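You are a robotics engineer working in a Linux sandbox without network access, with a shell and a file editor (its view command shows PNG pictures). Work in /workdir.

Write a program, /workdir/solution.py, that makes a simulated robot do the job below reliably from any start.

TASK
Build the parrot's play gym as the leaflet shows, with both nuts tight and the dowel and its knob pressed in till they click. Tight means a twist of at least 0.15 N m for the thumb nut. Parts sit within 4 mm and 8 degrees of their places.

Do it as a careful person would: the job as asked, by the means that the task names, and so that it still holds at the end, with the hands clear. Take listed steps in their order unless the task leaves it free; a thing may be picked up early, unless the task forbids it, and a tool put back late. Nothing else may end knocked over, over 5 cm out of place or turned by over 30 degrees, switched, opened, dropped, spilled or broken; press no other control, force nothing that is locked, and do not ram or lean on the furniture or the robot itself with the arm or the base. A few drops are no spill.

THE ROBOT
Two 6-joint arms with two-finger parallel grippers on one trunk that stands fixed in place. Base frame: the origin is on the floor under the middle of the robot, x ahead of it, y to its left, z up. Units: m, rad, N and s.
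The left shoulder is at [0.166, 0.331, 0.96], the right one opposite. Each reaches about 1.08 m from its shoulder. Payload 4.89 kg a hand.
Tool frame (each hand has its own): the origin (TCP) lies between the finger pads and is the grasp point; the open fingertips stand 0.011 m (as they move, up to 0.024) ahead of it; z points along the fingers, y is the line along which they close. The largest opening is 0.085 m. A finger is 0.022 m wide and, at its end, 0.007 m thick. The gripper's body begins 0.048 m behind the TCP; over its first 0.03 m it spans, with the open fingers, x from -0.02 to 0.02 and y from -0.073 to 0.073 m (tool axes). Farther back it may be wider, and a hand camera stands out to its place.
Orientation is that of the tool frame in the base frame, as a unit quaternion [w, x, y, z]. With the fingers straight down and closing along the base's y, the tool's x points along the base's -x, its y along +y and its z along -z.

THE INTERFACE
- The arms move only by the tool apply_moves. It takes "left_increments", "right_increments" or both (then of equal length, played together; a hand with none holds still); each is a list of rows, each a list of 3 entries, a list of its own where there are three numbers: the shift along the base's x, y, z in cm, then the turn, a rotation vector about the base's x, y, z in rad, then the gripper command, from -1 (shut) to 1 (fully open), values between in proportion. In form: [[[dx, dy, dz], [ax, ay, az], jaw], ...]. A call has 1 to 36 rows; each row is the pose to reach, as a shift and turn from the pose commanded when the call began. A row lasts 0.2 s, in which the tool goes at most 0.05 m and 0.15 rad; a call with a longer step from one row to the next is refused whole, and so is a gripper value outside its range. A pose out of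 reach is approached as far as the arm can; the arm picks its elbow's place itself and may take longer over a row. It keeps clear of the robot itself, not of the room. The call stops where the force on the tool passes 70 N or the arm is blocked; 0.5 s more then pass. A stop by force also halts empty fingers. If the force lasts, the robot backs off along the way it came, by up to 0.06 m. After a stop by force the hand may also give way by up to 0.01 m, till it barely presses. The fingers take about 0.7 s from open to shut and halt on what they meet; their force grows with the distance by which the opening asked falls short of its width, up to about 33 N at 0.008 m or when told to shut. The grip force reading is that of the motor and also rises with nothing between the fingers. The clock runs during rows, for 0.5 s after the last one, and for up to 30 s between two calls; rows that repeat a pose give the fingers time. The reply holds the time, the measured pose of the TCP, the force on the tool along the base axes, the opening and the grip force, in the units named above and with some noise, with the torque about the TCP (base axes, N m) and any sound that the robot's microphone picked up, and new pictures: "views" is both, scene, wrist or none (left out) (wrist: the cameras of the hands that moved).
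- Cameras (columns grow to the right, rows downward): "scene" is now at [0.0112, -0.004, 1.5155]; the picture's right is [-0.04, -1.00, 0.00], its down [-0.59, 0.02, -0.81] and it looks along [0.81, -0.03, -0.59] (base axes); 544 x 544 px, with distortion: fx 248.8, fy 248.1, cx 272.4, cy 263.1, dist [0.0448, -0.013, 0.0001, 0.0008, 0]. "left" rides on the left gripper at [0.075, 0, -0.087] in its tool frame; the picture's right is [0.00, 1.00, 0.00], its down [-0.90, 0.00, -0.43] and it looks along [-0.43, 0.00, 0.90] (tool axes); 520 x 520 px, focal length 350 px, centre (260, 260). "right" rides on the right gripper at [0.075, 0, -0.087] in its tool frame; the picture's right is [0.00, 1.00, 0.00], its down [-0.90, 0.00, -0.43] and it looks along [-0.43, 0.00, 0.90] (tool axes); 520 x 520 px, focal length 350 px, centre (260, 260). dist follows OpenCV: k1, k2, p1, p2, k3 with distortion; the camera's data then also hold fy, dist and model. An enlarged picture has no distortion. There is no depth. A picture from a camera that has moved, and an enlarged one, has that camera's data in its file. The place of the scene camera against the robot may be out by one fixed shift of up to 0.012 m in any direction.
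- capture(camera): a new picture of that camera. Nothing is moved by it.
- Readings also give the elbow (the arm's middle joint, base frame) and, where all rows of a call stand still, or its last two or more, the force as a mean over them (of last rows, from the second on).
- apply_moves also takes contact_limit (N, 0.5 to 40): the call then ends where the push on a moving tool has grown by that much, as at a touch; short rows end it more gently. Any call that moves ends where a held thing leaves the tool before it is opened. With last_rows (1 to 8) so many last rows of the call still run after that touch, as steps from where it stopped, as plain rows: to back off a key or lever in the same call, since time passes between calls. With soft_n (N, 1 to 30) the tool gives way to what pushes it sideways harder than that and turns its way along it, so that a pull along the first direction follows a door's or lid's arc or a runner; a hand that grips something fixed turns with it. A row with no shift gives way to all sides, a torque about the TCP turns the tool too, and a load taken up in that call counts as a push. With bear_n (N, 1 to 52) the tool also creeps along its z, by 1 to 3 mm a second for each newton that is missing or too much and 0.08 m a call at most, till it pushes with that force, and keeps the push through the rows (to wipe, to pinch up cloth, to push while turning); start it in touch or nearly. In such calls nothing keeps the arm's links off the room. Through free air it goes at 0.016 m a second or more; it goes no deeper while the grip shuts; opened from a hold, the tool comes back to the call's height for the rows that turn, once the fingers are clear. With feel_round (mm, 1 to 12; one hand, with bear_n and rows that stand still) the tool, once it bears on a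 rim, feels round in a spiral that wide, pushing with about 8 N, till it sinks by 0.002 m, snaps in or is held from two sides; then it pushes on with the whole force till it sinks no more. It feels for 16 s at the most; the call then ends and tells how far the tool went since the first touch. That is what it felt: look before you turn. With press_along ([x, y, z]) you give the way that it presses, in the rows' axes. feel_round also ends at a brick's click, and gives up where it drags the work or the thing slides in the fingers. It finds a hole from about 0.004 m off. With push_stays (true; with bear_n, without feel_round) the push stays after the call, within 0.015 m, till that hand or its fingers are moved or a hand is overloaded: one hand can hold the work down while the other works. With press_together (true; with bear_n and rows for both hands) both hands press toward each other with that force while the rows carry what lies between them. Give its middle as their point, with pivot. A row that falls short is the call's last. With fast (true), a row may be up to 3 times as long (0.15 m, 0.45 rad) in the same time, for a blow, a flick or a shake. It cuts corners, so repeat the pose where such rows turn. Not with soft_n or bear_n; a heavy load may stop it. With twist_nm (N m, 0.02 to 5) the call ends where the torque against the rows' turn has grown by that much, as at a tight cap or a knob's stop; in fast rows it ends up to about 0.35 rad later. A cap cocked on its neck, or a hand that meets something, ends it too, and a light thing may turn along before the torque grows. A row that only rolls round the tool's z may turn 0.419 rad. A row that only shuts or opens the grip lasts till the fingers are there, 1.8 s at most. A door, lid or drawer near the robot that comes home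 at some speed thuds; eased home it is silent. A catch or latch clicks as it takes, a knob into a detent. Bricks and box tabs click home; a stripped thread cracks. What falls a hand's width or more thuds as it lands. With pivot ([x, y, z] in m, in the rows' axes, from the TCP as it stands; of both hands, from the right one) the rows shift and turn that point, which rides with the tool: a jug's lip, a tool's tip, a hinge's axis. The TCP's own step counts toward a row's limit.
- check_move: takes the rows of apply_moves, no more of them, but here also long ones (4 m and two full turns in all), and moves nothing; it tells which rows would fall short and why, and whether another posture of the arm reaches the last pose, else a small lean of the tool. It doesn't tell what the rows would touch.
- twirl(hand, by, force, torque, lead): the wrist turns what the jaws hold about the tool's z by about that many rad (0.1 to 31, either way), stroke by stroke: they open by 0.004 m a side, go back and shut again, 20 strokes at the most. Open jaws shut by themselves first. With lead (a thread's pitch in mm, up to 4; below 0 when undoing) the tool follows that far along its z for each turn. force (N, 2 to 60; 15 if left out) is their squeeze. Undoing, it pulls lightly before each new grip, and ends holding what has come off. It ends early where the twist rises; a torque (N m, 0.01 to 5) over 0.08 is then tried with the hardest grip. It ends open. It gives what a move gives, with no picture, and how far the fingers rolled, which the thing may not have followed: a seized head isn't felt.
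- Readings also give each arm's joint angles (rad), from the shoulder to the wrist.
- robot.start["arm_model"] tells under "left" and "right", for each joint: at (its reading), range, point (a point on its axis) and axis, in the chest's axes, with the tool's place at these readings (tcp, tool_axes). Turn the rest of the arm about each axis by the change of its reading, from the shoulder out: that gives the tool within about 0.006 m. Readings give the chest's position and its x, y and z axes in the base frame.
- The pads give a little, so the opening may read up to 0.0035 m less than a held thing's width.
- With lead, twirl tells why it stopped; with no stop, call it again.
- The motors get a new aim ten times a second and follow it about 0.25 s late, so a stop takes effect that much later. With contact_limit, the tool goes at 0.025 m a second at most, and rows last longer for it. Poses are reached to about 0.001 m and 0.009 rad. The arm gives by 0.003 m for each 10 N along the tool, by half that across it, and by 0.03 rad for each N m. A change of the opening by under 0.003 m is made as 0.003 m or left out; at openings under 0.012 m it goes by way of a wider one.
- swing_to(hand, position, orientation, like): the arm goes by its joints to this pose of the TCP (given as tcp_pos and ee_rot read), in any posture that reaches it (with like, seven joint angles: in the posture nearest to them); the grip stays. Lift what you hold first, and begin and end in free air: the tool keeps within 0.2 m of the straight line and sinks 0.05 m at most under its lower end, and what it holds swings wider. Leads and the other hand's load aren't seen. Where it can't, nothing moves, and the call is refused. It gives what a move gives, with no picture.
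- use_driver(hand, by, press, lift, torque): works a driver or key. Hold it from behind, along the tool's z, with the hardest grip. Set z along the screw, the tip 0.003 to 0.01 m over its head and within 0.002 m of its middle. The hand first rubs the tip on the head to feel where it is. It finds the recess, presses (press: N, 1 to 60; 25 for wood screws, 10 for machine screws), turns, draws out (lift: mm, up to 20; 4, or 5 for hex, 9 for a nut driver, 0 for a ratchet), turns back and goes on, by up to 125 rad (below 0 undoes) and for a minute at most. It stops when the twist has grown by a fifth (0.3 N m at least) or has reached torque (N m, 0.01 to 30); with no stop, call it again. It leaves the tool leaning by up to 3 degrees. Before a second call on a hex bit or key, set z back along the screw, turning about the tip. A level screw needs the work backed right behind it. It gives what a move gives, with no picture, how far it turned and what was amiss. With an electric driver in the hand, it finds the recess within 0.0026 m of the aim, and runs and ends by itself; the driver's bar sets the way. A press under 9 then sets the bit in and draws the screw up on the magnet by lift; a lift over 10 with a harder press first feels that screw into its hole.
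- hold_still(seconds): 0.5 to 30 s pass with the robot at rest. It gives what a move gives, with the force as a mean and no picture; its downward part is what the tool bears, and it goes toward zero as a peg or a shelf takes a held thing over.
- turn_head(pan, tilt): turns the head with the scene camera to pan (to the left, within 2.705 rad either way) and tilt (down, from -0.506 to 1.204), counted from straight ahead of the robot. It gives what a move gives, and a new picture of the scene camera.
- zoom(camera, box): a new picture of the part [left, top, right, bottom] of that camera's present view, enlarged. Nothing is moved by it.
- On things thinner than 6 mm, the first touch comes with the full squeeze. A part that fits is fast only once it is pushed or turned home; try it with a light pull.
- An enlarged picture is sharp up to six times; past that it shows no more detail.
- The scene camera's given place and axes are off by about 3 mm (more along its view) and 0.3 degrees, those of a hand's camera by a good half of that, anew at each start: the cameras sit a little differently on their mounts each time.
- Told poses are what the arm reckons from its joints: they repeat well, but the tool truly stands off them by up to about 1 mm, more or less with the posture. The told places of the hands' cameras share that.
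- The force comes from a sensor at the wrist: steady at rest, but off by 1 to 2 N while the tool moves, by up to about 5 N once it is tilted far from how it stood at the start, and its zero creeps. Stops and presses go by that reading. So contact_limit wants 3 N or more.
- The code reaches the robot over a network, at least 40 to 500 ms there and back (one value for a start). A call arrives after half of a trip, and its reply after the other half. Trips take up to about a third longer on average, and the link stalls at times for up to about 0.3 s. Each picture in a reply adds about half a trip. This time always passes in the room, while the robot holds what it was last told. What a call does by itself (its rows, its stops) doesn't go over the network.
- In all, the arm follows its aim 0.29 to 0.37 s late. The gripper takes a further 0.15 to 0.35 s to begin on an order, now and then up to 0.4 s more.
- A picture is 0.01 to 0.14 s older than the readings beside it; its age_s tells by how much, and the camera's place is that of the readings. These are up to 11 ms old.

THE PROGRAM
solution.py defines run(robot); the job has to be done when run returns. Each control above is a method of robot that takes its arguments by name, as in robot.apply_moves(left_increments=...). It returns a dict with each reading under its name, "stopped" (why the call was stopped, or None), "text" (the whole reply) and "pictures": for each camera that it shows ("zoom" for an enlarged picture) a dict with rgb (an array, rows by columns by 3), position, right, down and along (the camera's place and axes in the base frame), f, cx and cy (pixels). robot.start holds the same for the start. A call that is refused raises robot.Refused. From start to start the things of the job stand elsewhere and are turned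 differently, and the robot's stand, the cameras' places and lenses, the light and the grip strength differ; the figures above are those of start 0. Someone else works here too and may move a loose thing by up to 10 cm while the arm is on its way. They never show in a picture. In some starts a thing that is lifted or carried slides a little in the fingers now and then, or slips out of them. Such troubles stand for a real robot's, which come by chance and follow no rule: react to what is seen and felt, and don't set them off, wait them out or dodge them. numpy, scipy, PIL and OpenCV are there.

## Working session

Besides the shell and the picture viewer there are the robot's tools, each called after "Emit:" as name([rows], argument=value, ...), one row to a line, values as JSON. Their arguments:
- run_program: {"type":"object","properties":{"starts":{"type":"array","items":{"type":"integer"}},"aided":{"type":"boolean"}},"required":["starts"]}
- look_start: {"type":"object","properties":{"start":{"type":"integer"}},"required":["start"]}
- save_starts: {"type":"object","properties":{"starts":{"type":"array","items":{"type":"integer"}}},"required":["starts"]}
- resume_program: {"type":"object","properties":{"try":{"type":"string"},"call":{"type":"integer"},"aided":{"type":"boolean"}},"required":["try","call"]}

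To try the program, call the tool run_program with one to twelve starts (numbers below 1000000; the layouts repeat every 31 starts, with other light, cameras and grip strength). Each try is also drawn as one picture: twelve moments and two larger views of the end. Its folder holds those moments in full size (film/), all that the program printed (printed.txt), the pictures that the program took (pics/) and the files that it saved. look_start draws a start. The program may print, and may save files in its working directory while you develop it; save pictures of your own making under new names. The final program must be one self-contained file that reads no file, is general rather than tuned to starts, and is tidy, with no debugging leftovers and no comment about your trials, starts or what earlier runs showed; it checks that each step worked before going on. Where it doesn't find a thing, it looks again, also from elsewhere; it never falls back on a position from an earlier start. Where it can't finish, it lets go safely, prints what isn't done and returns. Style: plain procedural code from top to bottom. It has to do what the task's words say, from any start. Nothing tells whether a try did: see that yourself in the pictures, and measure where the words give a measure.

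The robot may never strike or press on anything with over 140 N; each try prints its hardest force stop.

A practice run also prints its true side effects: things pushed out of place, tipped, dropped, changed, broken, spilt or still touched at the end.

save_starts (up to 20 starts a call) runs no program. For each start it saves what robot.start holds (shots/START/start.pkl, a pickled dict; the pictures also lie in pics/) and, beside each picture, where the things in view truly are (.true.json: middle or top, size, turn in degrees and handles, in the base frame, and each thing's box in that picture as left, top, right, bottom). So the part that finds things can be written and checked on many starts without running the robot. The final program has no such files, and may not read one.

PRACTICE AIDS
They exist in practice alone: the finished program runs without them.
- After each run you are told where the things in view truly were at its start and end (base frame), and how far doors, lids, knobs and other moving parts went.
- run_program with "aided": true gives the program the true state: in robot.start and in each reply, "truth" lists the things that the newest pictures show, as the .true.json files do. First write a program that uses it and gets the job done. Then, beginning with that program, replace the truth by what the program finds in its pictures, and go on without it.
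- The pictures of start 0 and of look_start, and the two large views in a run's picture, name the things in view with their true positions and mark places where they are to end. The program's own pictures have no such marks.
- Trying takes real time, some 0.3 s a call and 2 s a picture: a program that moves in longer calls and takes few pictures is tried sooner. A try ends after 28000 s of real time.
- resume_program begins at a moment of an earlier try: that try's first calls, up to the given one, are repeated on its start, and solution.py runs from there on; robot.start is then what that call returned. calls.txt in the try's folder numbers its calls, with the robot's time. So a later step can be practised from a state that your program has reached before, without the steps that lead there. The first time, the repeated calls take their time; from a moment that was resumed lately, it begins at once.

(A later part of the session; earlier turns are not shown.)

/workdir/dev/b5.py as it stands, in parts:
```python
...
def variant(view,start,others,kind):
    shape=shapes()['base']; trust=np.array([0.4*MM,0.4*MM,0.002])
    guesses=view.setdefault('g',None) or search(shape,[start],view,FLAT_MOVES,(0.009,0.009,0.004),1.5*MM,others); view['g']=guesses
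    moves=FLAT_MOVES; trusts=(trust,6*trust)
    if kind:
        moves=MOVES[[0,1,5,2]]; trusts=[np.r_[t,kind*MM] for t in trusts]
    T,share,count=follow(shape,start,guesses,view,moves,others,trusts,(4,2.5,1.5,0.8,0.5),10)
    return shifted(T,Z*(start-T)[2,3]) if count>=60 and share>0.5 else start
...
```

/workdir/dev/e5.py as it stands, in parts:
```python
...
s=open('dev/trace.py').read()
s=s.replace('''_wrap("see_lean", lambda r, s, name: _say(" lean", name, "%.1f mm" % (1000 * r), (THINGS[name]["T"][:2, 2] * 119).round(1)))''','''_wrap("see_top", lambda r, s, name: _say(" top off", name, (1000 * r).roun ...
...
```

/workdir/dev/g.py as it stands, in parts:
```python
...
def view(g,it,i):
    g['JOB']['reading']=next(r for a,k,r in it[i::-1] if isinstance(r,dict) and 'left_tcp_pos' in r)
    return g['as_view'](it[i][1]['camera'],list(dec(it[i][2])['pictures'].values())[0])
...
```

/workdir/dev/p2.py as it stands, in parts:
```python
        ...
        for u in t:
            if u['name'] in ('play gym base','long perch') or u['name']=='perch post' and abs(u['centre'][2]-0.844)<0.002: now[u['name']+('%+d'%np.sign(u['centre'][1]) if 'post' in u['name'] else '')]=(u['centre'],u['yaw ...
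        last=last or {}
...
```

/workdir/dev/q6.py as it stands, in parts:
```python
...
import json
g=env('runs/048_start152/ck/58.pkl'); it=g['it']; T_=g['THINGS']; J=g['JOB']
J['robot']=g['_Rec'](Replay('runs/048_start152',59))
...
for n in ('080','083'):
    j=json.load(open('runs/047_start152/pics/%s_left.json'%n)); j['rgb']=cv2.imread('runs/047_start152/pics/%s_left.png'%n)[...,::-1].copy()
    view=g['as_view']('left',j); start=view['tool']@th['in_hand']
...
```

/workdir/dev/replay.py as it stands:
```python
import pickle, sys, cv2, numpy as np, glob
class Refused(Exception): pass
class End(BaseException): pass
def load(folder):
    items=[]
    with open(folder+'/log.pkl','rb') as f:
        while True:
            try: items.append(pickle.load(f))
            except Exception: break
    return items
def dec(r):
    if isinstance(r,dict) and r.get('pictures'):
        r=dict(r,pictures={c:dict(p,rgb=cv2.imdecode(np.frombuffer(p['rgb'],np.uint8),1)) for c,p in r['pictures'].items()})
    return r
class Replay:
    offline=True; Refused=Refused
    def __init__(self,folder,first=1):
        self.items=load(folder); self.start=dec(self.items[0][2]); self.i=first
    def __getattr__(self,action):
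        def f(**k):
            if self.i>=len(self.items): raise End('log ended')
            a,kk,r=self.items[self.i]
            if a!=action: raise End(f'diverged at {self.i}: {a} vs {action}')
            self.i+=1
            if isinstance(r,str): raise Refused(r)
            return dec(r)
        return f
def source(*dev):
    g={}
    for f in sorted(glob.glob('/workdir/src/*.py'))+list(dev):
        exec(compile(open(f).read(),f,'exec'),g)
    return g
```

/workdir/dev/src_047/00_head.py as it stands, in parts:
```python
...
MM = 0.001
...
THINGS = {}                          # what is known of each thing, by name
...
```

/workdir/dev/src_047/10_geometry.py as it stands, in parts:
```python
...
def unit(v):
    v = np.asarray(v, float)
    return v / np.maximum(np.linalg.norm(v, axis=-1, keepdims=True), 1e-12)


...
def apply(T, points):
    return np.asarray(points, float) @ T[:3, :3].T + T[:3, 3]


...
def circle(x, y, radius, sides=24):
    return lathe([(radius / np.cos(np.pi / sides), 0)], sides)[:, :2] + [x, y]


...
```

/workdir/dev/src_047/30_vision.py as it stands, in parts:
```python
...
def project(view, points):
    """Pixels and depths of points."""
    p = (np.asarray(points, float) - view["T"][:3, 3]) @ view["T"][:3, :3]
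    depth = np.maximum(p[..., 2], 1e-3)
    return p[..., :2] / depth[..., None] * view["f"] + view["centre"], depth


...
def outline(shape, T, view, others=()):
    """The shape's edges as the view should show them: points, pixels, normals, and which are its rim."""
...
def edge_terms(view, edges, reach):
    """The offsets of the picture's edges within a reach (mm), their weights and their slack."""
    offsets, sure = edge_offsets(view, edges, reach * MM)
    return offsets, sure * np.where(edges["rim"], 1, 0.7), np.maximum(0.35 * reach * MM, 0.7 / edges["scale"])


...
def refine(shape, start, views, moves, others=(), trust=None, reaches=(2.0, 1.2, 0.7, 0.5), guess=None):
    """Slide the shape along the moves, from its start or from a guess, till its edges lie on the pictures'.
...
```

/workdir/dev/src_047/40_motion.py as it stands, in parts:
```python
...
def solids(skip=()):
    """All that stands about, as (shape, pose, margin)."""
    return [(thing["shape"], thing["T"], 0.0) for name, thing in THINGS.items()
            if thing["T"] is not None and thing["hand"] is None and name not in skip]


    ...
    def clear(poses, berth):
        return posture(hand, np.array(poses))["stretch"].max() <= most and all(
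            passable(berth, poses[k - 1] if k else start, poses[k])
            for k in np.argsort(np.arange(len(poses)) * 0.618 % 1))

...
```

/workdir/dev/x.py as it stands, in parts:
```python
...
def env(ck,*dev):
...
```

```bash
cd /workdir; cat src/30_vision.py
```

```text
# ---------------------------------------------------------------- fitting shapes to pictures

def project(view, points):
    """Pixels and depths of points."""
    p = (np.asarray(points, float) - view["T"][:3, 3]) @ view["T"][:3, :3]
    depth = np.maximum(p[..., 2], 1e-3)
    return p[..., :2] / depth[..., None] * view["f"] + view["centre"], depth


def on_level(view, pixels, z):
    """Where the rays through these pixels meet the level z."""
    xy = (np.asarray(pixels, float) - view["centre"]) / view["f"]
    rays = np.concatenate([xy, np.ones_like(xy[..., :1])], -1) @ view["T"][:3, :3].T
    return view["T"][:3, 3] + rays * ((z - view["T"][2, 3]) / np.minimum(rays[..., 2], -1e-3))[..., None]


def in_sight(view, points, others, margin=4):
    """Which points lie in the picture with none of the other solids before them."""
    pixels, _ = project(view, points)
    height, width = view["rgb"].shape[:2]
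    seen = ((pixels > margin) & (pixels < [width - margin, height - margin])).all(1)
    eye = view["T"][:3, 3]
    for shape, T, grow in list(others) + view["before"]:
        middle = apply(T, shape["middle"])
        ray = points - eye
        share = np.clip(ray @ (middle - eye) / (ray * ray).sum(1), 0, 1)
        near = seen & (np.linalg.norm(eye + share[:, None] * ray - middle, axis=1) < shape["size"] + grow)
        if near.any():
            back = inverse(T)
            seen[near] = ~hidden(shape, apply(back, points[near]), apply(back, eye), grow=grow)
    return seen


def outline(shape, T, view, others=()):
    """The shape's edges as the view should show them: points, pixels, normals, and which are its rim."""
    eye = apply(inverse(T), view["T"][:3, 3])
    to_eye = unit(eye - shape["points"])
    front_a, front_b = [(shape[face] * to_eye).sum(1) for face in ("face_a", "face_b")]
    rim = (front_a > 0) != (front_b > 0)
    keep = rim | (~shape["smooth"] & (np.minimum(front_a, front_b) > 0.12) & (shape["radius"] == 0))
    across = unit(np.cross(shape["tangent"], to_eye))
    across *= np.where((across * (shape["face_a"] + shape["face_b"])).sum(1) < 0, -1, 1)[:, None]
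    keep &= np.abs((shape["tangent"] * to_eye).sum(1)) < 0.97
    points = (shape["points"] + shape["radius"][:, None] * across)[keep]
    clear = ~hidden(shape, points, eye, shape["owner"][keep], -0.1 * MM)
    points = apply(T, points)
    clear &= in_sight(view, points, others)
    points = points[clear]
    pixels, depth = project(view, points)
    tangents = unit(project(view, points + 1e-4 * shape["tangent"][keep][clear] @ T[:3, :3].T)[0] - pixels)
    normals = tangents[:, ::-1] * [1, -1]
    return dict(points=points, pixels=pixels, normals=normals, scale=view["f"] / depth,
                directions=np.round(np.arctan2(*normals.T[::-1]) * 8 / np.pi).astype(int) % 8,
                rim=(rim & (shape["owner"] >= 0))[keep][clear])


def contrast(change, colour):
    """A change of colour as it counts for an edge: shade counts less than hue."""
    level = np.linalg.norm(colour, axis=-1, keepdims=True) + 1e-3
    shade = (change * colour).sum(-1, keepdims=True) * colour / level ** 2
    return (0.5 * shade + 1.6 * (change - shade)) / (level + 40)


def blurred(view, sigma):
    key = ("blur", max(0.7, round(sigma * 2) / 2))
    if key not in view:
        view[key] = cv2.GaussianBlur(view["rgb"].astype(np.float32), (0, 0), key[1])
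    return view[key], key[1]


def edge_offsets(view, edges, reach):
    """For each edge sample: how far along its normal (m) the picture's edge lies, and how sure that is."""
    if not len(edges["points"]):
        return np.zeros(0), np.zeros(0)
    scale = np.median(edges["scale"])
    image, sigma = blurred(view, min(0.2 * reach * scale, 2.5))
    half = max(reach * scale, 2.0)
    steps = np.arange(-int(half * 2) - 3, int(half * 2) + 4) * 0.5
    probes = edges["pixels"][:, None] + steps[None, :, None] * edges["normals"][:, None]
    side = (edges["normals"][:, ::-1] * [1, -1])[:, None] * max(1.0, 0.6 * MM * scale)
    profile = sum(cv2.remap(image, (probes + k * side).astype(np.float32), None, cv2.INTER_LINEAR,
                            borderMode=cv2.BORDER_REPLICATE) for k in (-1, 0, 1)) / 3
    colour = profile.mean(1, keepdims=True)
    strength = np.linalg.norm(contrast(profile[:, 4:] - profile[:, :-4], colour), axis=2) * np.hypot(sigma, 1.3)
    left, mid, right = strength[:, :-2], strength[:, 1:-1], strength[:, 2:]
    steps = steps[3:-3]
    worth = np.where((mid >= left) & (mid > right), mid, 0) * np.exp(-0.5 * (steps / half) ** 2)
    rows, best = np.arange(len(worth)), worth.argmax(1)
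    a, b, c = left[rows, best], mid[rows, best], right[rows, best]
    offset = steps[best] + 0.25 * (a - c) / np.minimum(a - 2 * b + c, -1e-9)
    sure = np.clip((worth[rows, best] - 0.015) / 0.05, 0, 1)
    return np.where(sure > 0, offset, 0) / edges["scale"], sure


def pixel_rates(view, points, moves, about):
    """How the points' pixels run with each move (a shift and a turn about a point)."""
    start = project(view, points)[0]
    return np.stack([project(view, points + 1e-5 * (move[:3] + np.cross(move[3:], points - about)))[0] - start
                     for move in moves], -1) / 1e-5


def moved(T, moves, amounts, about):
    total = amounts @ moves
    return shifted(turned(T, total[3:], about), total[:3])


def edge_rates(view, edges, moves, about):
    """How far each edge sample runs along its normal with each move."""
    return np.einsum("ni,nik->nk", edges["normals"] / edges["scale"][:, None],
                     pixel_rates(view, edges["points"], moves, about))


def edge_terms(view, edges, reach):
    """The offsets of the picture's edges within a reach (mm), their weights and their slack."""
    offsets, sure = edge_offsets(view, edges, reach * MM)
    return offsets, sure * np.where(edges["rim"], 1, 0.7), np.maximum(0.35 * reach * MM, 0.7 / edges["scale"])


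def robust_step(rates, offsets, sure, slack, trust, amounts):
    """The step that best explains the offsets, strays counting little; and which of them it explains."""
    step = np.zeros(len(trust))
    for _ in range(6):
        weight = sure / (1 + ((offsets - rates @ step) / slack) ** 2) ** 2 / (0.8 * MM) ** 2
        step = np.linalg.solve(rates.T @ (weight[:, None] * rates) + np.diag(trust ** -2.0),
                               rates.T @ (weight * offsets) - amounts / trust ** 2)
    return step, (sure > 0.2) & (np.abs(offsets - rates @ step) < np.maximum(0.5 * MM, 1.5 * slack))


def refine(shape, start, views, moves, others=(), trust=None, reaches=(2.0, 1.2, 0.7, 0.5), guess=None):
    """Slide the shape along the moves, from its start or from a guess, till its edges lie on the pictures'.

    trust gives, for each move, how far (m or rad) the start is expected to be out.
    Returns the pose, the share of its edges that were found, and how many were looked for."""
    T, about = start if guess is None else guess, apply(start, shape["middle"])
    amounts = np.linalg.lstsq(moves.T, np.r_[apply(T, shape["middle"]) - about, turn_between(start, T)], rcond=None)[0]
    trust = np.full(len(moves), 0.2) if trust is None else np.asarray(trust)
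    for reach in reaches:
        outlines = [(view, outline(shape, T, view, others)) for view in views]
        if sum(len(edges["points"]) for _, edges in outlines) < 8:
            return T, 0.0, 0
        terms = [(edge_rates(view, edges, moves, about), *edge_terms(view, edges, reach)) for view, edges in outlines]
        step, hits = robust_step(*map(np.concatenate, zip(*terms)), trust, amounts)
        amounts += step
        T = moved(start, moves, amounts, about)
    return T, hits.mean(), len(hits)


def edge_maps(view, sigma):
    """How strongly (0 to 255) each pixel looks like an edge, for eight directions."""
    key = ("edges", max(1.0, round(sigma * 2) / 2))
    if key not in view:
        image, fine = blurred(view, 0.5 * key[1])
        gx, gy = [contrast(cv2.Sobel(image, -1, k, 1 - k) / 4, image) * np.hypot(fine, 1.3) for k in (1, 0)]
        xx, xy, yy = (gx * gx).sum(2), (gx * gy).sum(2), (gy * gy).sum(2)
        angles = np.arange(8) * np.pi / 8
        power = [np.sqrt(np.abs(np.cos(a) ** 2 * xx + np.sin(2 * a) * xy + np.sin(a) ** 2 * yy)) for a in angles]
        clear = [np.clip((power[k] - 1.5 * power[k - 4]) / 0.09, 0, 1).astype(np.float32) for k in range(8)]
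        spread = np.array([cv2.GaussianBlur(one, (0, 0), 0.6 * key[1]) for one in clear])
        view[key] = (255 * spread + 0.49).astype(np.uint8)
    return view[key]


def grid_of(shape, moves, spans, step):
    """All blends of the moves within their spans, a step (m) apart; and how far a unit of each shifts the shape."""
    levers = [1.0 if np.any(move[:3]) else shape["size"] for move in moves]
    counts = np.ceil(np.divide(spans, step))
    axes = [np.arange(-count, count + 1) * step / lever for count, lever in zip(counts, levers)]
    return np.stack(np.meshgrid(*axes, indexing="ij"), -1).reshape(-1, len(moves)), levers


def tally(maps, view, edges, few, moves, grid, about):
    """For each blend of moves in the grid: the sum of the edge maps under a few of the edge samples."""
    rates, sums = pixel_rates(view, edges["points"][few], moves, about).astype(np.float32), []
    for batch in np.array_split(grid.astype(np.float32), 1 + len(grid) // 1000):
        spots = (edges["pixels"][few, :, None] + 0.5 + rates @ batch.T).astype(int).clip(0, maps.shape[1] - 1)
        sums.append(maps[edges["directions"][few, None], spots[:, 1], spots[:, 0]].sum(0))
    return np.concatenate(sums) / 255


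def search(shape, guesses, view, moves, spans, step, others=(), keep=3):
    """The best poses among the guesses, each tried on a grid of moves (spans and step in m)."""
    (grid, levers), results = grid_of(shape, moves, spans, step), []
    for T in guesses:
        edges, about = outline(shape, T, view, others), apply(T, shape["middle"])
        if len(edges["points"]) < 8:
            continue
        few = np.linspace(0, len(edges["points"]) - 1, min(len(edges["points"]), 160)).astype(int)
        maps = edge_maps(view, step * view["f"] / project(view, about)[1])
        score = tally(maps, view, edges, few, moves, grid, about) / (len(few) + 10)
        for _ in range(1 + (keep - 1) // len(guesses)):
            best = grid[score.argmax()]
            results.append((score.max(), moved(T, moves, best, about)))
            score[np.linalg.norm((grid - best) * levers, axis=1) < 2.5 * step] = 0
    return [T for _, T in sorted(results, key=lambda r: -r[0])[:keep]]


def widened(maps, by):
    return np.array([cv2.dilate(one, np.ones((2 * int(by) + 1,) * 2)) for one in maps])


def stray_edges(view, others, about, slack):
    """Edge maps of what none of the solids accounts for, spread by a slack (m) as it looks about a point."""
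    scale = view["f"] / project(view, about)[1]
    maps = edge_maps(view, 0.7 * MM * scale)
    known = np.zeros_like(maps)
    for k, (shape, T, _) in enumerate(others):
        edges = outline(shape, T, view, others[:k] + others[k + 1:])
        known[(edges["directions"] + [[-1], [0], [1]]) % 8, *np.round(edges["pixels"]).astype(int).T[::-1]] = 1
    stray = widened(maps * (1 - widened(known, 1 + 1.6 * MM * scale)), slack * scale)
    return np.array([cv2.GaussianBlur(one, (0, 0), 0.6 * slack * scale) for one in stray])


def evidence(shape, T, view, maps, others, moves=MOVES[:1], grid=np.zeros((1, 1))):
    """The pose on a grid of moves at which the most outline is borne out by the maps, and by how much (m)."""
    edges, about = outline(shape, T, view, others), apply(T, shape["middle"])
    cells = np.round(edges["pixels"] * project(view, about)[1] / view["f"] / (3 * MM))
    few = np.unique(cells @ [8, 8000] + edges["directions"], return_index=True)[1]
    if len(few) < 8:
        return T, -np.inf
    score = tally(maps, view, edges, few, moves, grid, about) - 0.3 * len(few)
    return moved(T, moves, grid[score.argmax()], about), 3 * MM * score.max()
```

```bash
cd /workdir; cat dev/grab.py dev/ev_hand.py; ls dev/cases | head; ls dev/cases | wc -l; cat src/20_parts.py | sed -n 1,90p; grep -n "^def make_shape" -A45 src/10_geometry.py; nproc; free -g | head -2
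```

```text
"""grab.py run... : replay with the run's own program and keep the state before each measuring step"""
import sys,copy,re; sys.path.insert(0,'dev')
from replay import *
for run in sys.argv[1:]:
    run,_,stop=run.partition(':'); stop=int(stop or 9999)
    src=open(run+'/solution.py').read().replace('_js.load(open("/workdir/dev/cfg.json"))',open(run+'/cfg_used.json').read().strip() if glob.glob(run+'/cfg_used.json') else '{}')
    g={'_CFG':{}}; exec(compile(src,'sol','exec'),g); out=[]; R=Replay(run)
    g['_say']=lambda *a: None
    def hook(fn):
        f=g[fn]
        def h(*a,**k):
            if R.i>stop: raise End('enough')
            name=next((x for x in a if isinstance(x,str) and x in g['THINGS']),None)
            rec=dict(fn=fn,name=name,n=R.i-1,things={n:{k:v for k,v in t.items() if k!='shape' or n=='leaflet'} for n,t in g['THINGS'].items()},
                     job={k:copy.deepcopy(g['JOB'].get(k)) for k in ('correction','table','table tint','table outline','right end','mount','truth')},args=[x for x in a if isinstance(x,(str,np.ndarray))])
            out.append(rec); r=f(*a,**k); rec['result']=r if isinstance(r,(bool,np.bool_)) else None
            rec['after']=name and g['THINGS'][name]['T']
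            return r
        g[fn]=h
    for fn in ('sight','fit_in_hand','inspect','fit_mate','fit_base','travel'):
        if fn in g: hook(fn)
    try: g['run'](R)
    except End as e: print(run,e)
    pickle.dump(out,open(run+'/grab.pkl','wb')); print(run,R.i,len(R.items),len(out),flush=True)
import sys; sys.path.insert(0,'dev')
from replay import *
import json
g={'_CFG':{}}
for f in sorted(glob.glob('/workdir/src/*.py'))+['dev/rec.py','dev/trace.py']: exec(compile(open(f).read(),f,'exec'),g)
globals().update({k:v for k,v in g.items() if not k.startswith('__')})
it=load('runs/011_start0')
things,job,n=pickle.load(open('runs/011_start0/ck/28.pkl','rb'))
THINGS.update(things); JOB.update(job)
JOB['reading']=it[33][2]
t=THINGS['right post']
t['T']=shifted(t['T'],[-0.001,-0.0003,0])
t.update(hand='left',in_hand=inverse(tool('left'))@t['T'])
ims=[]
for i in (36,40,42):
    JOB['reading']=it[i-1][2]
    v=as_view('left',dec(it[i][2])['pictures']['left'])
    start=v['tool']@t['in_hand']; closing=v['tool'][:3,1]; up=unit(Z-closing*closing[2])
    moves = np.kron(np.eye(2), [np.cross(closing, up), up, closing])[[0, 1, 5, 2, 3, 4]]
    res=[]
    for a in np.radians(np.arange(-9,10,3)):
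        for dz in np.arange(-24,5,4)*MM:
            T0=shifted(turned(start,closing*a,v['tool'][:3,3]),up*dz)
            T,sh,c=refine(t['shape'],T0,[v],moves,solids(),(4*MM,4*MM,0.1,0.7*MM,0.02,0.02))
            D=inverse(v['tool'])@T@inverse(t['in_hand'])
            res.append((round(sh*c),round(sh,2),_d(start,T),((T@inverse(start)@v['tool']-v['tool'])[:3,3]*1000).round(1),T))
    res.sort(key=lambda r:-r[0])
    print(i)
    for r in res[:7]: print('  ',r[:4])
    im=cv2.resize(v['rgb'][...,::-1].copy(),None,fx=2,fy=2,interpolation=cv2.INTER_CUBIC)
    for p in outline(t['shape'],res[0][4],v,solids())['pixels']: cv2.circle(im,tuple(np.round((p*2+0.5)*16).astype(int)),14,(255,0,255),-1,cv2.LINE_AA,4)
    ims.append(im[::-1,::-1][:900,320:720])
cv2.imwrite('dev/a.png',np.hstack(ims))
031_start76.pkl
031_start77.pkl
031_start78.pkl
031_start79.pkl
031_start80.pkl
031_start81.pkl
031_start82.pkl
031_start83.pkl
033_start84.pkl
9
# ---------------------------------------------------------------- the kit and the hand (mm)
# A part's frame has z up as it is built in, x towards the back of the gym and y to its left.

POST_HOLES = [(68, 135), (68, -135)]
LADDER_SLOTS = [(-27, 108), (-27, 42)]
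STRIP = 0.0535                       # the width (m) of the wood between the two slots
DOWEL_HOLE = (-40, -38)
CUP_HOLES = [(6, -118), (-62, -118)]
CUP_DEPTH = 9
BASE_TOP = 25
NOTCHES = [(-48 + 32 * k, 27 + 26 * k) for k in range(4)]
RACK_PLACES = {"right post": (-35, 68), "left post": (40, 68), "right ladder side": (0, 12),
               "left ladder side": (0, -42), "dowel": (0, -84)}
RACK_TOP = 21


def base_shape():
    rim = [(sx * (84 + 16 * np.cos(a)), sy * (144 + 16 * np.sin(a)))
           for sx in (1, -1) for sy in (1, -1) for a in np.radians(np.arange(0, 91, 15))]
    holes = ([oblong(x, y, 8.15, 8.15) for x, y in POST_HOLES] + [oblong(x, y, 40.25, 6.25) for x, y in LADDER_SLOTS]
             + [circle(*DOWEL_HOLE, 5.15)] + [circle(x, y, 22.5, 48) for x, y in CUP_HOLES])
    return make_shape([slab(rim, (0, BASE_TOP), [0, 1, 2])],
                      [row for hole in holes for row in mouth(hole, BASE_TOP, 1.4)], mesh=8)


def side_shape():
    pieces = [box((-40, 40), (-6, 6), (-12, 0))]
    for x, z in NOTCHES:
        pieces.append(box((x - 16, x + 16), (-6, 6), (0, z)))
        for s in (1, -1):
            tooth = [(x + s * a, z + b) for a, b in ((16, 0), (7.4, 0), (7.4, 11), (9.4, 13), (16, 13))]
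            pieces.append(slab(tooth, (-6, 6), [0, 2, 1]))
    return make_shape(pieces)


def bored(piece, height):
    ring = circle(0, 0, 5.5)
    return make_shape([piece], mouth(ring, height, 1.3) + mouth(ring, 0, 1.3, -1), spacing=2)


@functools.lru_cache(maxsize=None)
def shapes():
    ends = (1, -1)
    bolt_holes = [row for s in ends for z, up in ((18, 1), (0, -1))
                  for row in mouth(circle(0, 135 * s, 3.8, 16), z, 0.05, up)]
    return {
        "base": base_shape(),
        "rack": make_shape([box((-75, 75), (-100, 100), (0, RACK_TOP))], mesh=8),
        "post": make_shape([rounded((-11, 11), (-11, 11), (0, 150), 1.8), box((-8, 8), (-8, 8), (-16, 0)),
                            lathe([(2.9, 150), (2.9, 175), (1.9, 176)], 16)]),
        "perch": make_shape([rod_y(9, (-118, 118)) + [0, 0, 9]]
                            + [box((-12, 12), (118 * s, 152 * s), (0, 18)) for s in ends], bolt_holes),
        "nut": make_shape([lathe([(8, 0), (8, 5)]), lathe([(14, 5), (13.7, 16.8)])],
                          mouth(circle(0, 0, 3.3, 16), 17, 1.3) + mouth(circle(0, 0, 3.3, 16), 0, 1.3, -1), 1.7),
        "side": side_shape(),
        "rung": make_shape([rod_y(7, (-40.5, 40.5))]
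                           + [rounded((-9.5, 9.5), sorted((40.5 * s, 56.5 * s)), (-9.5, 9.5), 3) for s in ends],
                           spacing=1.7),
        "dowel": make_shape([lathe([(11, 1), (11, 6.5)]), lathe([(5, 6.5), (5, 117), (3, 119)], 24),
                             lathe([(3.5, -15), (5, -13.5), (5, 1)], 24)],
                            mouth(circle(0, 0, 3)[::-1], 119, 0) + mouth(circle(0, 0, 5)[::-1], 117, 0)),
        "block": bored(box((-15.9, 15.9), (-15.9, 15.9), (0, 18)), 18),
        "hexagon": bored(lathe([(19.8, 0), (19.8, 18)], 6)[:, [1, 0, 2]], 18),
        "wheel": bored(lathe([(18.2, 0), (19, 0.8), (19, 15.2), (18.2, 16)], 48), 16),
        "knob": make_shape([lathe([(12, 0), (12, 18), (9, 24), (4, 26)])], mouth(circle(0, 0, 5), 0, 1.3, -1), 2),
        "cup": make_shape([lathe([(21.4, 0), (21.9, 0.5), (21.9, 12)], 48), lathe([(21.9, 12), (25, 36)], 48)]),
    }


def reach_of_tips(opening):
    """How far (m) the fingertips stand ahead of the TCP at this opening."""
    return np.sqrt(0.0575 ** 2 - (0.037 - (FULL_OPENING - opening) / 2) ** 2) - 0.033


def pad_points(ys):
    """Points (mm) all over a pad's face at each of these y, with z counted from the fingertips."""
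    return box(np.arange(-10, 11, 2.5), ys, -np.arange(1, 37, 2.5))


@functools.lru_cache(maxsize=None)
def hand_shapes(opening_mm, with_camera=True):
    """The two pads, and the rest of the hand with its camera, in the tool frame."""
    y, z = opening_mm / 2, reach_of_tips(opening_mm * MM) / MM
    pads, body = [], []
    for s in (1, -1):
        pads.append(box((-11, 11), (s * y, s * (y + 7)), (z - 37.5, z)))
        body.append(box((-9, 9), (s * (y + 7), s * (y + 13.5)), (z - 40, z - 6)))
        elbow = (60 + 0.17 * opening_mm, -66 - 0.22 * opening_mm)
        finger = slab([(y + 1, z - 38), (y + 14, z - 38), (y + 30, z - 42), (y + 34, z - 50)], (-14, 14), [2, 0, 1])
        links = slab([(min(y + 1, 7), -78), (y + 1, z - 50), (36, -92), elbow, (elbow[0] - 8, elbow[1] - 8),
121:def make_shape(pieces, marks=(), spacing=2.5, mesh=5.0):
122-    """A shape made of convex pieces (corners in mm): its planes, edge samples and skin points."""
123-    planes, starts, rows, skin, corners = [], [], list(marks), [], []
124-    for index, piece in enumerate(pieces):
125-        points, radius = piece if isinstance(piece, tuple) else (piece, 0.0)
126-        hull = ConvexHull(points)
127-        faces = hull.equations
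128-        starts.append(sum(map(len, planes)))
129-        planes.append(np.unique(faces.round(5), axis=0) - [0, 0, 0, radius])
130-        corners.append(points + radius * np.sign(points - points.mean(0)))
131-        for f, triangle in enumerate(hull.simplices):
132-            a, b, c = corners[-1][triangle]
133-            steps = int(max(np.linalg.norm([b - a, c - a, c - b], axis=1)) / mesh) + 1
134-            i, j = np.triu_indices(steps + 1)
135-            skin.append(a + np.outer(i, b - a) / steps + np.outer(j - i, c - a) / steps)
136-            for k, g in enumerate(hull.neighbors[f]):
137-                bend = faces[f, :3] @ faces[g, :3]
138-                if g > f and bend < 0.99999:
139-                    a, b = points[np.delete(triangle, k)]
140-                    rows += [[*p, *unit(b - a), *faces[f, :3], *faces[g, :3], bend > 0.6, radius, index]
141-                             for p in along(a, b, spacing)]
142-    rows, skin = np.array(rows, float), np.vstack(skin)
143-    skin = skin[np.unique(np.round(skin / (0.6 * mesh)), axis=0, return_index=True)[1]]
144-    shape = dict(planes=np.vstack(planes) * [1, 1, 1, MM], starts=np.array(starts),
145-                 corners=[c * MM for c in corners])
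146-    owner = rows[:, 14].astype(int)
147-    buried = depth_outside(shape, (rows[:, :3] + rows[:, 13:14] * (rows[:, 6:9] + rows[:, 9:12])) * MM) < 0.2 * MM
148-    buried[np.arange(len(rows)), owner] = False
149-    rows = rows[~buried.any(1) | (owner < 0)]
150-    cloud = np.vstack(shape["corners"])
151-    middle, skin = (cloud.min(0) + cloud.max(0)) / 2, np.vstack([skin * MM, cloud])
152-    shape.update(points=rows[:, :3] * MM, tangent=rows[:, 3:6], face_a=rows[:, 6:9], face_b=rows[:, 9:12],
153-                 smooth=rows[:, 12] > 0, radius=rows[:, 13] * MM, owner=rows[:, 14].astype(int),
154-                 skin=skin, cores=np.array([c.mean(0) for c in shape["corners"]])[depth_outside(shape, skin).argmin(1)],
155-                 cloud=cloud, middle=middle, low=cloud.min(0), high=cloud.max(0),
156-                 size=np.linalg.norm(cloud - middle, axis=1).max())
157-    return shape
158-
159-
160-def hidden(shape, points, eye, owner=None, grow=0.0):
161-    """Which points the shape hides from the eye (all in the shape's own frame)."""
162-    normals = shape["planes"][:, :3]
163-    height = points @ normals.T + shape["planes"][:, 3] - grow
164-    rate = (eye - points) @ normals.T
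165-    rate[np.abs(rate) < 1e-12] = 1e-12
166-    cross = -height / rate
2
               total        used        free      shared  buff/cache   available
Mem:               3           0           3           0           0           3
```

```bash
cd /workdir; mkdir -p dev/hand; cat > dev/h1.py <<'EOF'
"""h1.py kinds run... : keep the state before each in-hand fit, replaying from the checkpoints"""
from x import *
import os,re,copy
kinds=sys.argv[1].split(',')
for run in sys.argv[2:]:
    if not os.path.exists(run+'/trace.txt') or not os.path.exists(run+'/log.pkl'): continue
    cks=[(int(m.group(1)),m.group(2)) for m in re.finditer(r'\[(\d+) \d+s\] == checkpoint (.*)',open(run+'/trace.txt').read()) if m.group(2).split()[-1] in kinds]
    if not cks: continue
    R=Replay(run); it=R.items
    if not it[0][2].get('truth') or it[0][2]['time_s']>1: continue
    g={'_CFG':{}}
    for f in sorted(glob.glob('/workdir/src/*.py'))+['dev/rec.py','dev/trace.py']: exec(compile(open(f).read(),f,'exec'),g)
    g['_say']=lambda *a:None; out=[]; f0=g['fit_in_hand']
    def hook(view,name):
        out.append(dict(run=run,n=R.i-1,name=name,ck=n,things={k:{a:b for a,b in t.items() if a!='shape' or k=='leaflet'} for k,t in g['THINGS'].items()},
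            correction=copy.deepcopy(g['JOB']['correction']),mount=g['JOB']['mount'],truth=g['JOB'].get('truth'),picture=list(it[R.i-1][2]['pictures'].values())[0],camera=view['camera'],
            reading={k:v for k,v in g['JOB']['reading'].items() if k!='pictures'}))
        f0(view,name)
    g['fit_in_hand']=hook
    for n,name in cks:
        things,job,_=pickle.load(open('%s/ck/%d.pkl'%(run,n),'rb'))
        for t in things.values():
            t.setdefault('dead_ends',{'left':0,'right':0}); t.setdefault('missed',np.zeros(3))
            if t['kind'] in g['shapes'](): t['shape']=g['shapes']()[t['kind']]
        g['THINGS'].update(things); g['JOB'].update(job); R.i=n+1
        g['JOB']['reading']=next(r for a,k,r in it[n::-1] if isinstance(r,dict) and 'left_tcp_pos' in r)
        g['JOB']['robot']=g['_Rec'](R); g['JOB']['n0']=n
        try: g['advance'](name,0)
        except (End,Exception) as e: pass
    pickle.dump(out,open('dev/hand/%s_%s.pkl'%(run[5:],kinds[0]),'wb')); print(run,len(cks),len(out),flush=True)
    del R,it
EOF
export OMP_NUM_THREADS=1; ls -d runs/03[1-9]_* runs/04[1-8]_* > /tmp/rl.txt; wc -l /tmp/rl.txt
(timeout 550 python dev/h1.py post $(sed -n 1~2p /tmp/rl.txt | tac) > /tmp/h_a.txt 2>&1 &  timeout 550 python dev/h1.py post $(sed -n 2~2p /tmp/rl.txt | tac) > /tmp/h_b.txt 2>&1; wait); cat /tmp/h_a.txt /tmp/h_b.txt | awk '{printf "%s %s %s; ", substr($1,6),$2,$3}'
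```

```text
84 /tmp/rl.txt
045_start59 2 4; 045_start121 2 4; 044_start28 2 5; 042_start142 2 4; 042_start140 2 4; 042_start138 2 4; 042_start136 2 4; 042_start134 2 4; 039_start124 2 4; 039_start115 2 4; 039_start113 2 4; 039_start111 2 4; 039_start109 2 4; 035_start106 2 4; 035_start104 2 4; 035_start102 2 4; 034_start97 2 4; 034_start95 2 4; 034_start93 2 2; 034_start84 2 4; 031_start82 2 4; 031_start80 2 4; 031_start78 2 4; 031_start76 2 4; 048_start152 2 5; 045_start90 2 5; 045_start28 2 4; 044_start59 2 4; 042_start143 2 4; 042_start141 2 4; 042_start139 2 5; 042_start137 2 4; 042_start135 2 4; 039_start125 2 4; 039_start116 2 4; 039_start114 2 4; 039_start112 2 4; 039_start110 2 4; 035_start99 2 4; 035_start105 2 7; 035_start103 2 4; 034_start98 2 4; 034_start96 2 4; 034_start94 2 4; 034_start85 2 4; 033_start84 2 4; 031_start83 2 4; 031_start81 2 4; 031_start79 2 5; 031_start77 2 4; 
```

```bash
cd /workdir; cat > dev/h2.py <<'EOF'
"""h2.py glob [variant.py] : errors of the in-hand fit on the kept cases"""
from x import *
import re,collections
g={'_CFG':{}}
for f in sorted(glob.glob('/workdir/src/*.py'))+sys.argv[2:]+['dev/rec.py','dev/trace.py']: exec(compile(open(f).read(),f,'exec'),g)
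g['_say']=lambda *a:None; E=collections.defaultdict(list)
for f in sorted(glob.glob('dev/hand/'+sys.argv[1]+'.pkl')):
    last=None
    for c in pickle.load(open(f,'rb')):
        name=c['name']; g['THINGS'].clear()
        for k,t in c['things'].items(): g['THINGS'][k]=dict(t,shape=t.get('shape') or g['shapes']()[t['kind']])
        th=g['THINGS'][name]
        if last and last[0]==c['ck'] and c['n']-last[2]<5: th['in_hand']=last[1]
        g['JOB'].update(correction=c['correction'],mount=c['mount'],truth=c['truth'],reading=c['reading'])
        g['JOB']['robot']=type('R',(),dict(n=0))
        view=g['as_view'](c['camera'],dict(c['picture'],rgb=cv2.imdecode(np.frombuffer(c['picture']['rgb'],np.uint8),1)))
        start=view['tool']@th['in_hand']; g['fit_in_hand'](view,name); last=(c['ck'],th['in_hand'],c['n'])
        s=g['_true'](name); m=re.match(r'ERR\((\S+) (\S+) (\S+)',s); fits=[round(float(x[1]),2) for x in g['_LAST']['fits']]
        if not m: continue
        e=np.array(m.groups(),float)
        if np.abs(e).max()>60: continue
        E[th['kind']].append([*e,fits[0],max(fits)])
        if np.linalg.norm(e-[1,0.3,-0.6])>3: print(c['run'][5:],c['n'],name,fits,g['_d'](start,th['T']),s)
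for k,e in E.items():
    e=np.array(e); print(k,len(e),'median',np.median(e,0).round(2),'rms',np.sqrt(((e-np.median(e,0))**2).mean(0)).round(2),'best<0.65:',(e[:,4]<0.65).sum())
EOF
cat > dev/v1.py <<'EOF'
def as_seen(shape, T, view):
    """The shape with its edge samples spread evenly over the picture, so that its near end counts for more."""
    pixels, ahead = [project(view, apply(T, shape["points"] + step * shape["tangent"]))[0] for step in (0, 1e-4)]
    lengths = np.cumsum(np.linalg.norm(ahead - pixels, axis=1))
    picks = np.searchsorted(lengths, np.linspace(0, lengths[-1], len(lengths), endpoint=False))
    return dict(shape, **{key: shape[key][picks]
                          for key in ("points", "tangent", "face_a", "face_b", "smooth", "radius", "owner")})
_fih = fit_in_hand
def fit_in_hand(view, name):
    thing = THINGS[name]; shape = thing["shape"]
    thing["shape"] = as_seen(shape, view["tool"] @ thing["in_hand"], view)
    _fih(view, name)
    thing["shape"] = shape
EOF
export OMP_NUM_THREADS=1; (python dev/h2.py '*_post' > /tmp/h_a.txt 2>&1 & python dev/h2.py '*_post' dev/v1.py > /tmp/h_b.txt 2>&1; wait); cat /tmp/h_a.txt; echo; cat /tmp/h_b.txt
```

```text
031_start79 57 right post [0.63, 0.69] d(-0.5 -0.4 -3.7 | -0.0 -0.0 -0.0) ERR(0.3 -1.4 -5.9 t90)
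031_start79 59 right post [0.77, 0.64] d(0.0 -1.4 0.0 | -0.0 -0.0 0.0) ERR(0.4 -3.0 -5.1 t90)
031_start79 61 right post [0.79, 0.72] d(-0.0 -0.0 0.0 | -0.0 -0.0 -0.0) ERR(0.5 -3.2 -5.3 t90)
034_start85 42 right post [0.44, 0.51, 0.41, 0.25] d(-0.2 0.1 -5.9 | -0.0 -0.0 0.0) ERR(9.3 18.1 -6.0 t90)
034_start85 44 right post [0.5, 0.38, 0.34, 0.28] d(1.3 -0.1 -0.0 | 0.0 -0.0 -0.0) ERR(11.1 18.1 -5.7 t90)
035_start105 42 right post [0.49, 0.4, 0.4, 0.32] d(-0.0 1.7 0.0 | 0.0 0.0 -0.0) ERR(5.0 -1.0 28.0 t14)
035_start105 45 right post [0.52, 0.47, 0.5, 0.28] d(-1.8 0.0 -0.0 | -0.0 0.0 0.0) ERR(3.0 -0.6 27.2 t14)
035_start105 48 right post [0.57, 0.54, 0.51, 0.27] d(-0.1 0.0 -0.0 | -0.0 0.0 0.0) ERR(4.1 -0.0 26.9 t15)
035_start105 51 right post [0.55, 0.52, 0.5, 0.41] d(1.7 -0.1 -0.0 | -0.0 0.0 0.0) ERR(6.7 -0.7 27.2 t16)
035_start105 54 right post [0.58, 0.51, 0.54, 0.38] d(-0.2 -0.2 -0.0 | -0.0 0.0 0.0) ERR(6.3 -1.1 26.6 t16)
035_start99 100 right post [0.57, 0.61, 0.67] d(-0.6 1.0 -22.1 | 0.2 5.0 -0.2) ERR(0.7 -0.7 2.6 t3)
035_start99 102 right post [0.89, 0.83] d(-0.1 0.0 0.0 | 0.0 -0.0 -0.0) ERR(-0.1 -0.3 3.2 t2)
042_start138 73 left post [0.89, 0.85] d(-1.7 0.0 -0.0 | 0.1 0.1 0.0) ERR(-1.2 0.1 1.5 t0)
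044_start28 64 left post [0.79, 0.81] d(1.2 0.4 -4.2 | 0.0 -0.0 -0.0) ERR(1.4 0.6 -4.8 t0)
044_start28 66 left post [0.9, 0.81] d(0.1 0.0 -0.0 | 0.0 0.0 -0.0) ERR(1.7 0.9 -5.0 t0)
045_start28 62 left post [0.75, 0.79] d(0.9 0.7 -4.2 | 0.1 -0.0 -0.0) ERR(1.8 0.7 -4.7 t0)
045_start28 64 left post [0.9, 0.81] d(0.0 0.0 -0.0 | 0.0 -0.0 -0.0) ERR(2.1 0.5 -5.2 t0)
045_start90 43 right post [0.81, 0.81] d(-0.1 0.1 -12.3 | 0.0 0.0 -0.0) ERR(3.1 -0.7 -13.5 t0)
045_start90 45 right post [0.81, 0.73] d(-0.5 0.4 -0.0 | 0.2 0.0 -0.0) ERR(3.2 -1.1 -13.5 t0)
post 206 median [ 0.3   0.05 -0.7   0.85  0.86] rms [1.59 1.93 4.7  0.09 0.09] best<0.65: 10

031_start79 57 right post [0.64, 0.7] d(-0.5 -0.4 -3.7 | -0.0 -0.0 -0.0) ERR(0.3 -1.3 -5.9 t90)
031_start79 59 right post [0.72, 0.64] d(-0.0 -1.2 0.0 | -0.0 -0.0 -0.0) ERR(0.4 -2.8 -5.1 t90)
031_start79 61 right post [0.78, 0.72] d(-0.0 -0.2 0.0 | -0.0 -0.0 0.0) ERR(0.5 -3.1 -5.3 t90)
034_start85 42 right post [0.46, 0.53, 0.38, 0.16] d(-0.1 0.0 -2.6 | 0.0 -0.0 -0.0) ERR(9.5 18.0 -2.7 t90)
034_start85 44 right post [0.55, 0.5, 0.45, 0.19] d(0.1 -0.0 0.0 | -0.0 0.0 0.0) ERR(10.1 18.2 -2.4 t90)
035_start105 42 right post [0.52, 0.3, 0.39, 0.18] d(0.1 1.7 0.0 | -0.0 0.0 0.0) ERR(5.0 -1.1 28.0 t14)
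035_start105 45 right post [0.59, 0.51, 0.45, 0.36] d(-1.7 0.1 -0.0 | 0.0 0.0 0.0) ERR(3.2 -0.6 27.2 t14)
035_start105 48 right post [0.6, 0.56, 0.5, 0.22] d(-0.0 0.0 -0.0 | -0.0 0.0 0.0) ERR(4.3 -0.0 26.9 t15)
035_start105 51 right post [0.57, 0.57, 0.48, 0.25] d(0.2 -0.1 0.0 | -0.0 0.0 0.0) ERR(5.4 -0.7 27.2 t16)
035_start105 54 right post [0.62, 0.55, 0.48, 0.25] d(-0.0 0.0 0.0 | -0.0 0.0 -0.0) ERR(5.2 -1.0 26.6 t16)
035_start106 45 right post [0.81, 0.82] d(0.4 -0.5 -2.5 | -0.0 -0.0 0.0) ERR(1.1 0.7 -3.6 t0)
035_start99 100 right post [0.56, 0.56, 0.64, 0.43] d(-1.1 1.0 -21.5 | 0.2 5.3 -0.2) ERR(0.6 -0.8 3.2 t3)
035_start99 102 right post [0.86, 0.8] d(0.4 0.0 -0.0 | 0.0 0.0 0.0) ERR(0.4 -0.3 3.7 t2)
042_start138 73 left post [0.89, 0.88] d(-0.1 0.1 -0.0 | 0.0 0.0 0.0) ERR(-1.4 0.0 1.5 t0)
044_start59 43 right post [0.77, 0.66] d(1.5 -0.4 0.0 | 0.1 -0.0 -0.0) ERR(3.2 -2.0 -0.2 t0)
045_start28 62 left post [0.74, 0.77] d(0.9 0.5 -4.2 | 0.0 -0.0 -0.0) ERR(1.7 0.6 -4.7 t0)
045_start28 64 left post [0.85, 0.74] d(0.1 0.1 -0.0 | 0.0 -0.0 -0.0) ERR(2.1 0.5 -5.2 t0)
post 206 median [ 0.3   0.1  -0.7   0.84  0.84] rms [1.52 1.93 4.49 0.09 0.09] best<0.65: 11
```

```bash
cd /workdir; cat > dev/q8.py <<'EOF'
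from x import *
import json
g=env('runs/048_start152/ck/58.pkl'); it=g['it']; T_=g['THINGS']; J=g['JOB']
J['robot']=g['_Rec'](Replay('runs/048_start152',59)); g['_say']=lambda *a:None
name='left post'; th=T_[name]
f0=g['fit_in_hand']
def stop(view,name): raise End()
g['fit_in_hand']=stop
try: g['advance'](name,0)
except End as e: pass
ih=th['in_hand'].copy()
j=json.load(open('runs/047_start152/pics/080_left.json')); j['rgb']=cv2.imread('runs/047_start152/pics/080_left.png')[...,::-1].copy()
c=dict(run='runs/047_start152',n=67,name=name,ck=58,things={k:{a:b for a,b in t.items() if a!='shape' or k=='leaflet'} for k,t in T_.items()},correction=J['correction'],mount=J['mount'],truth=None,picture=dict(j,rgb=cv2.imencode('.png',j['rgb'])[1].tobytes()),camera='left',reading={k:v for k,v in J['reading'].items() if k!='pictures'})
view=g['as_view']('left',j); start=view['tool']@ih
m=g['apply'](start,th['shape']['middle'])-[0.001,0.0003,-0.0007]
c['truth']=[dict(name='perch post',centre=m,tilt=0)]
pickle.dump([c],open('dev/hand/047_start152_post.pkl','wb'))
globals().update({k:g[k] for k in 'unit Z MM refine outline edge_terms solids'.split()})
closing=view['tool'][:3,1]; up=unit(Z-closing*closing[2]); moves=np.kron(np.eye(2),[np.cross(closing,up),up,closing])[[0,1,5,2,3,4]]
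T,s,n=refine(th['shape'],start,[view],moves,solids(),(1.2*MM,0.2*MM,0.003,0.7*MM,0.003,0.003)); print(g['_d'](start,T),s,n)
ims=[]
for P in (None,start,T):
    k=4; im=cv2.resize(view['rgb'][...,::-1].copy(),None,fx=k,fy=k,interpolation=cv2.INTER_CUBIC)
    if P is not None:
        e=outline(th['shape'],P,view,solids()); off,sure,slack=edge_terms(view,e,0.5)
        for p,o,su,sl in zip(e['pixels'],off,sure,slack):
            col=(0,255,0) if su>0.2 and abs(o)<max(0.5*MM,1.5*sl) else (255,0,0) if su<=0.2 else (0,0,255)
            cv2.circle(im,tuple(np.round((p*k+(k-1)/2)*16).astype(int)),24,col,-1,cv2.LINE_AA,4)
    ims.append(im[::-1,::-1][40*k:380*k,200*k:320*k])
cv2.imwrite('dev/a.png',np.hstack(ims))
EOF
OMP_NUM_THREADS=1 python dev/q8.py 2>&1 | tail; OMP_NUM_THREADS=1 python dev/h2.py '047*_post' dev/v1.py
```

```text
d(-0.3 0.8 0.0 | 0.1 0.0 -0.0) 0.6666666666666666 144
post 1 median [ 0.7   0.8  -0.7   0.77  0.77] rms [0. 0. 0. 0. 0.] best<0.65: 0
```

View /workdir/dev/a.png

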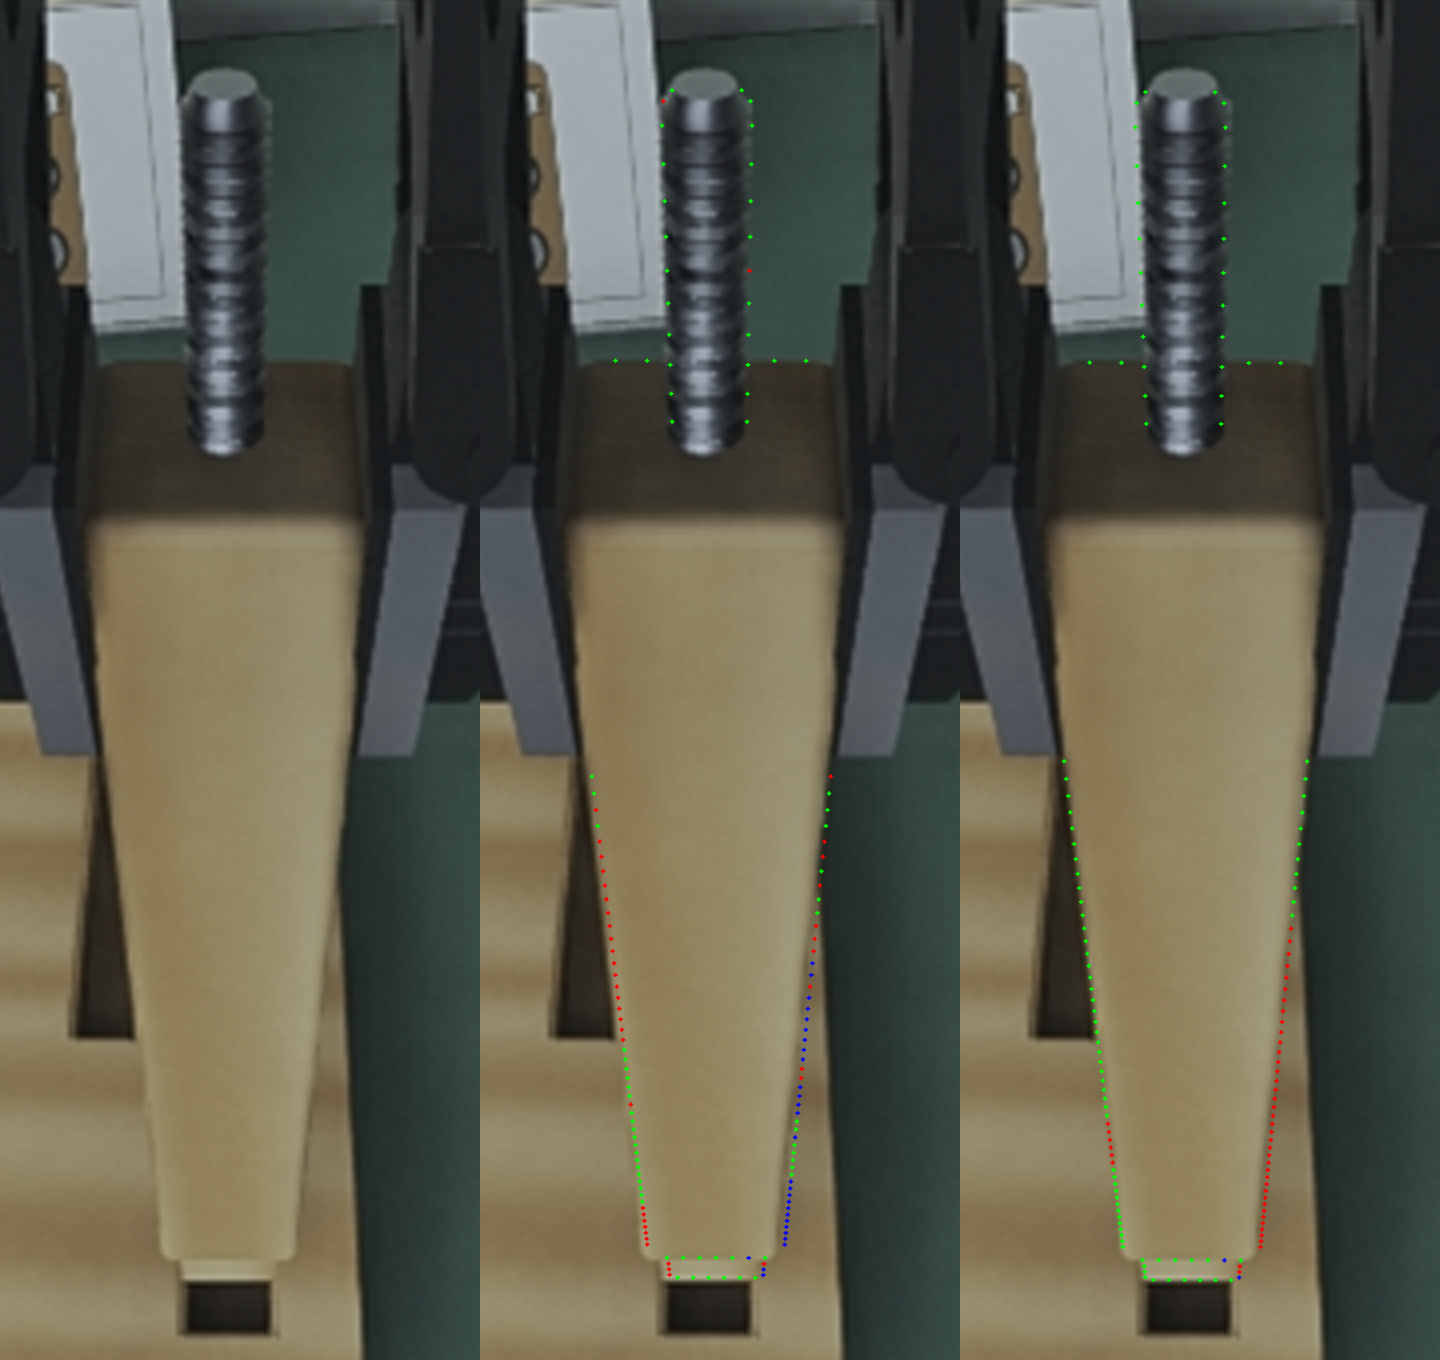

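```bash
cd /workdir; export OMP_NUM_THREADS=1; ls -d runs/042_* runs/045_* runs/039_* runs/035_* > /tmp/rl.txt; K=side,perch,nut,rung,dowel,block,wheel,hexagon,knob,cup
(timeout 570 python dev/h1.py $K $(sed -n 1~2p /tmp/rl.txt | tac) > /tmp/h_a.txt 2>&1 &  timeout 570 python dev/h1.py $K $(sed -n 2~2p /tmp/rl.txt | tac) > /tmp/h_b.txt 2>&1; wait); cat /tmp/h_a.txt /tmp/h_b.txt | awk '{printf "%s %s %s; ", substr($1,6),$2,$3}'
```

```text
045_start59 18 34; 045_start121 18 37; 042_start142 18 34; 045_start90 18 36; 045_start28 18 36; 042_start143 18 33; 
```

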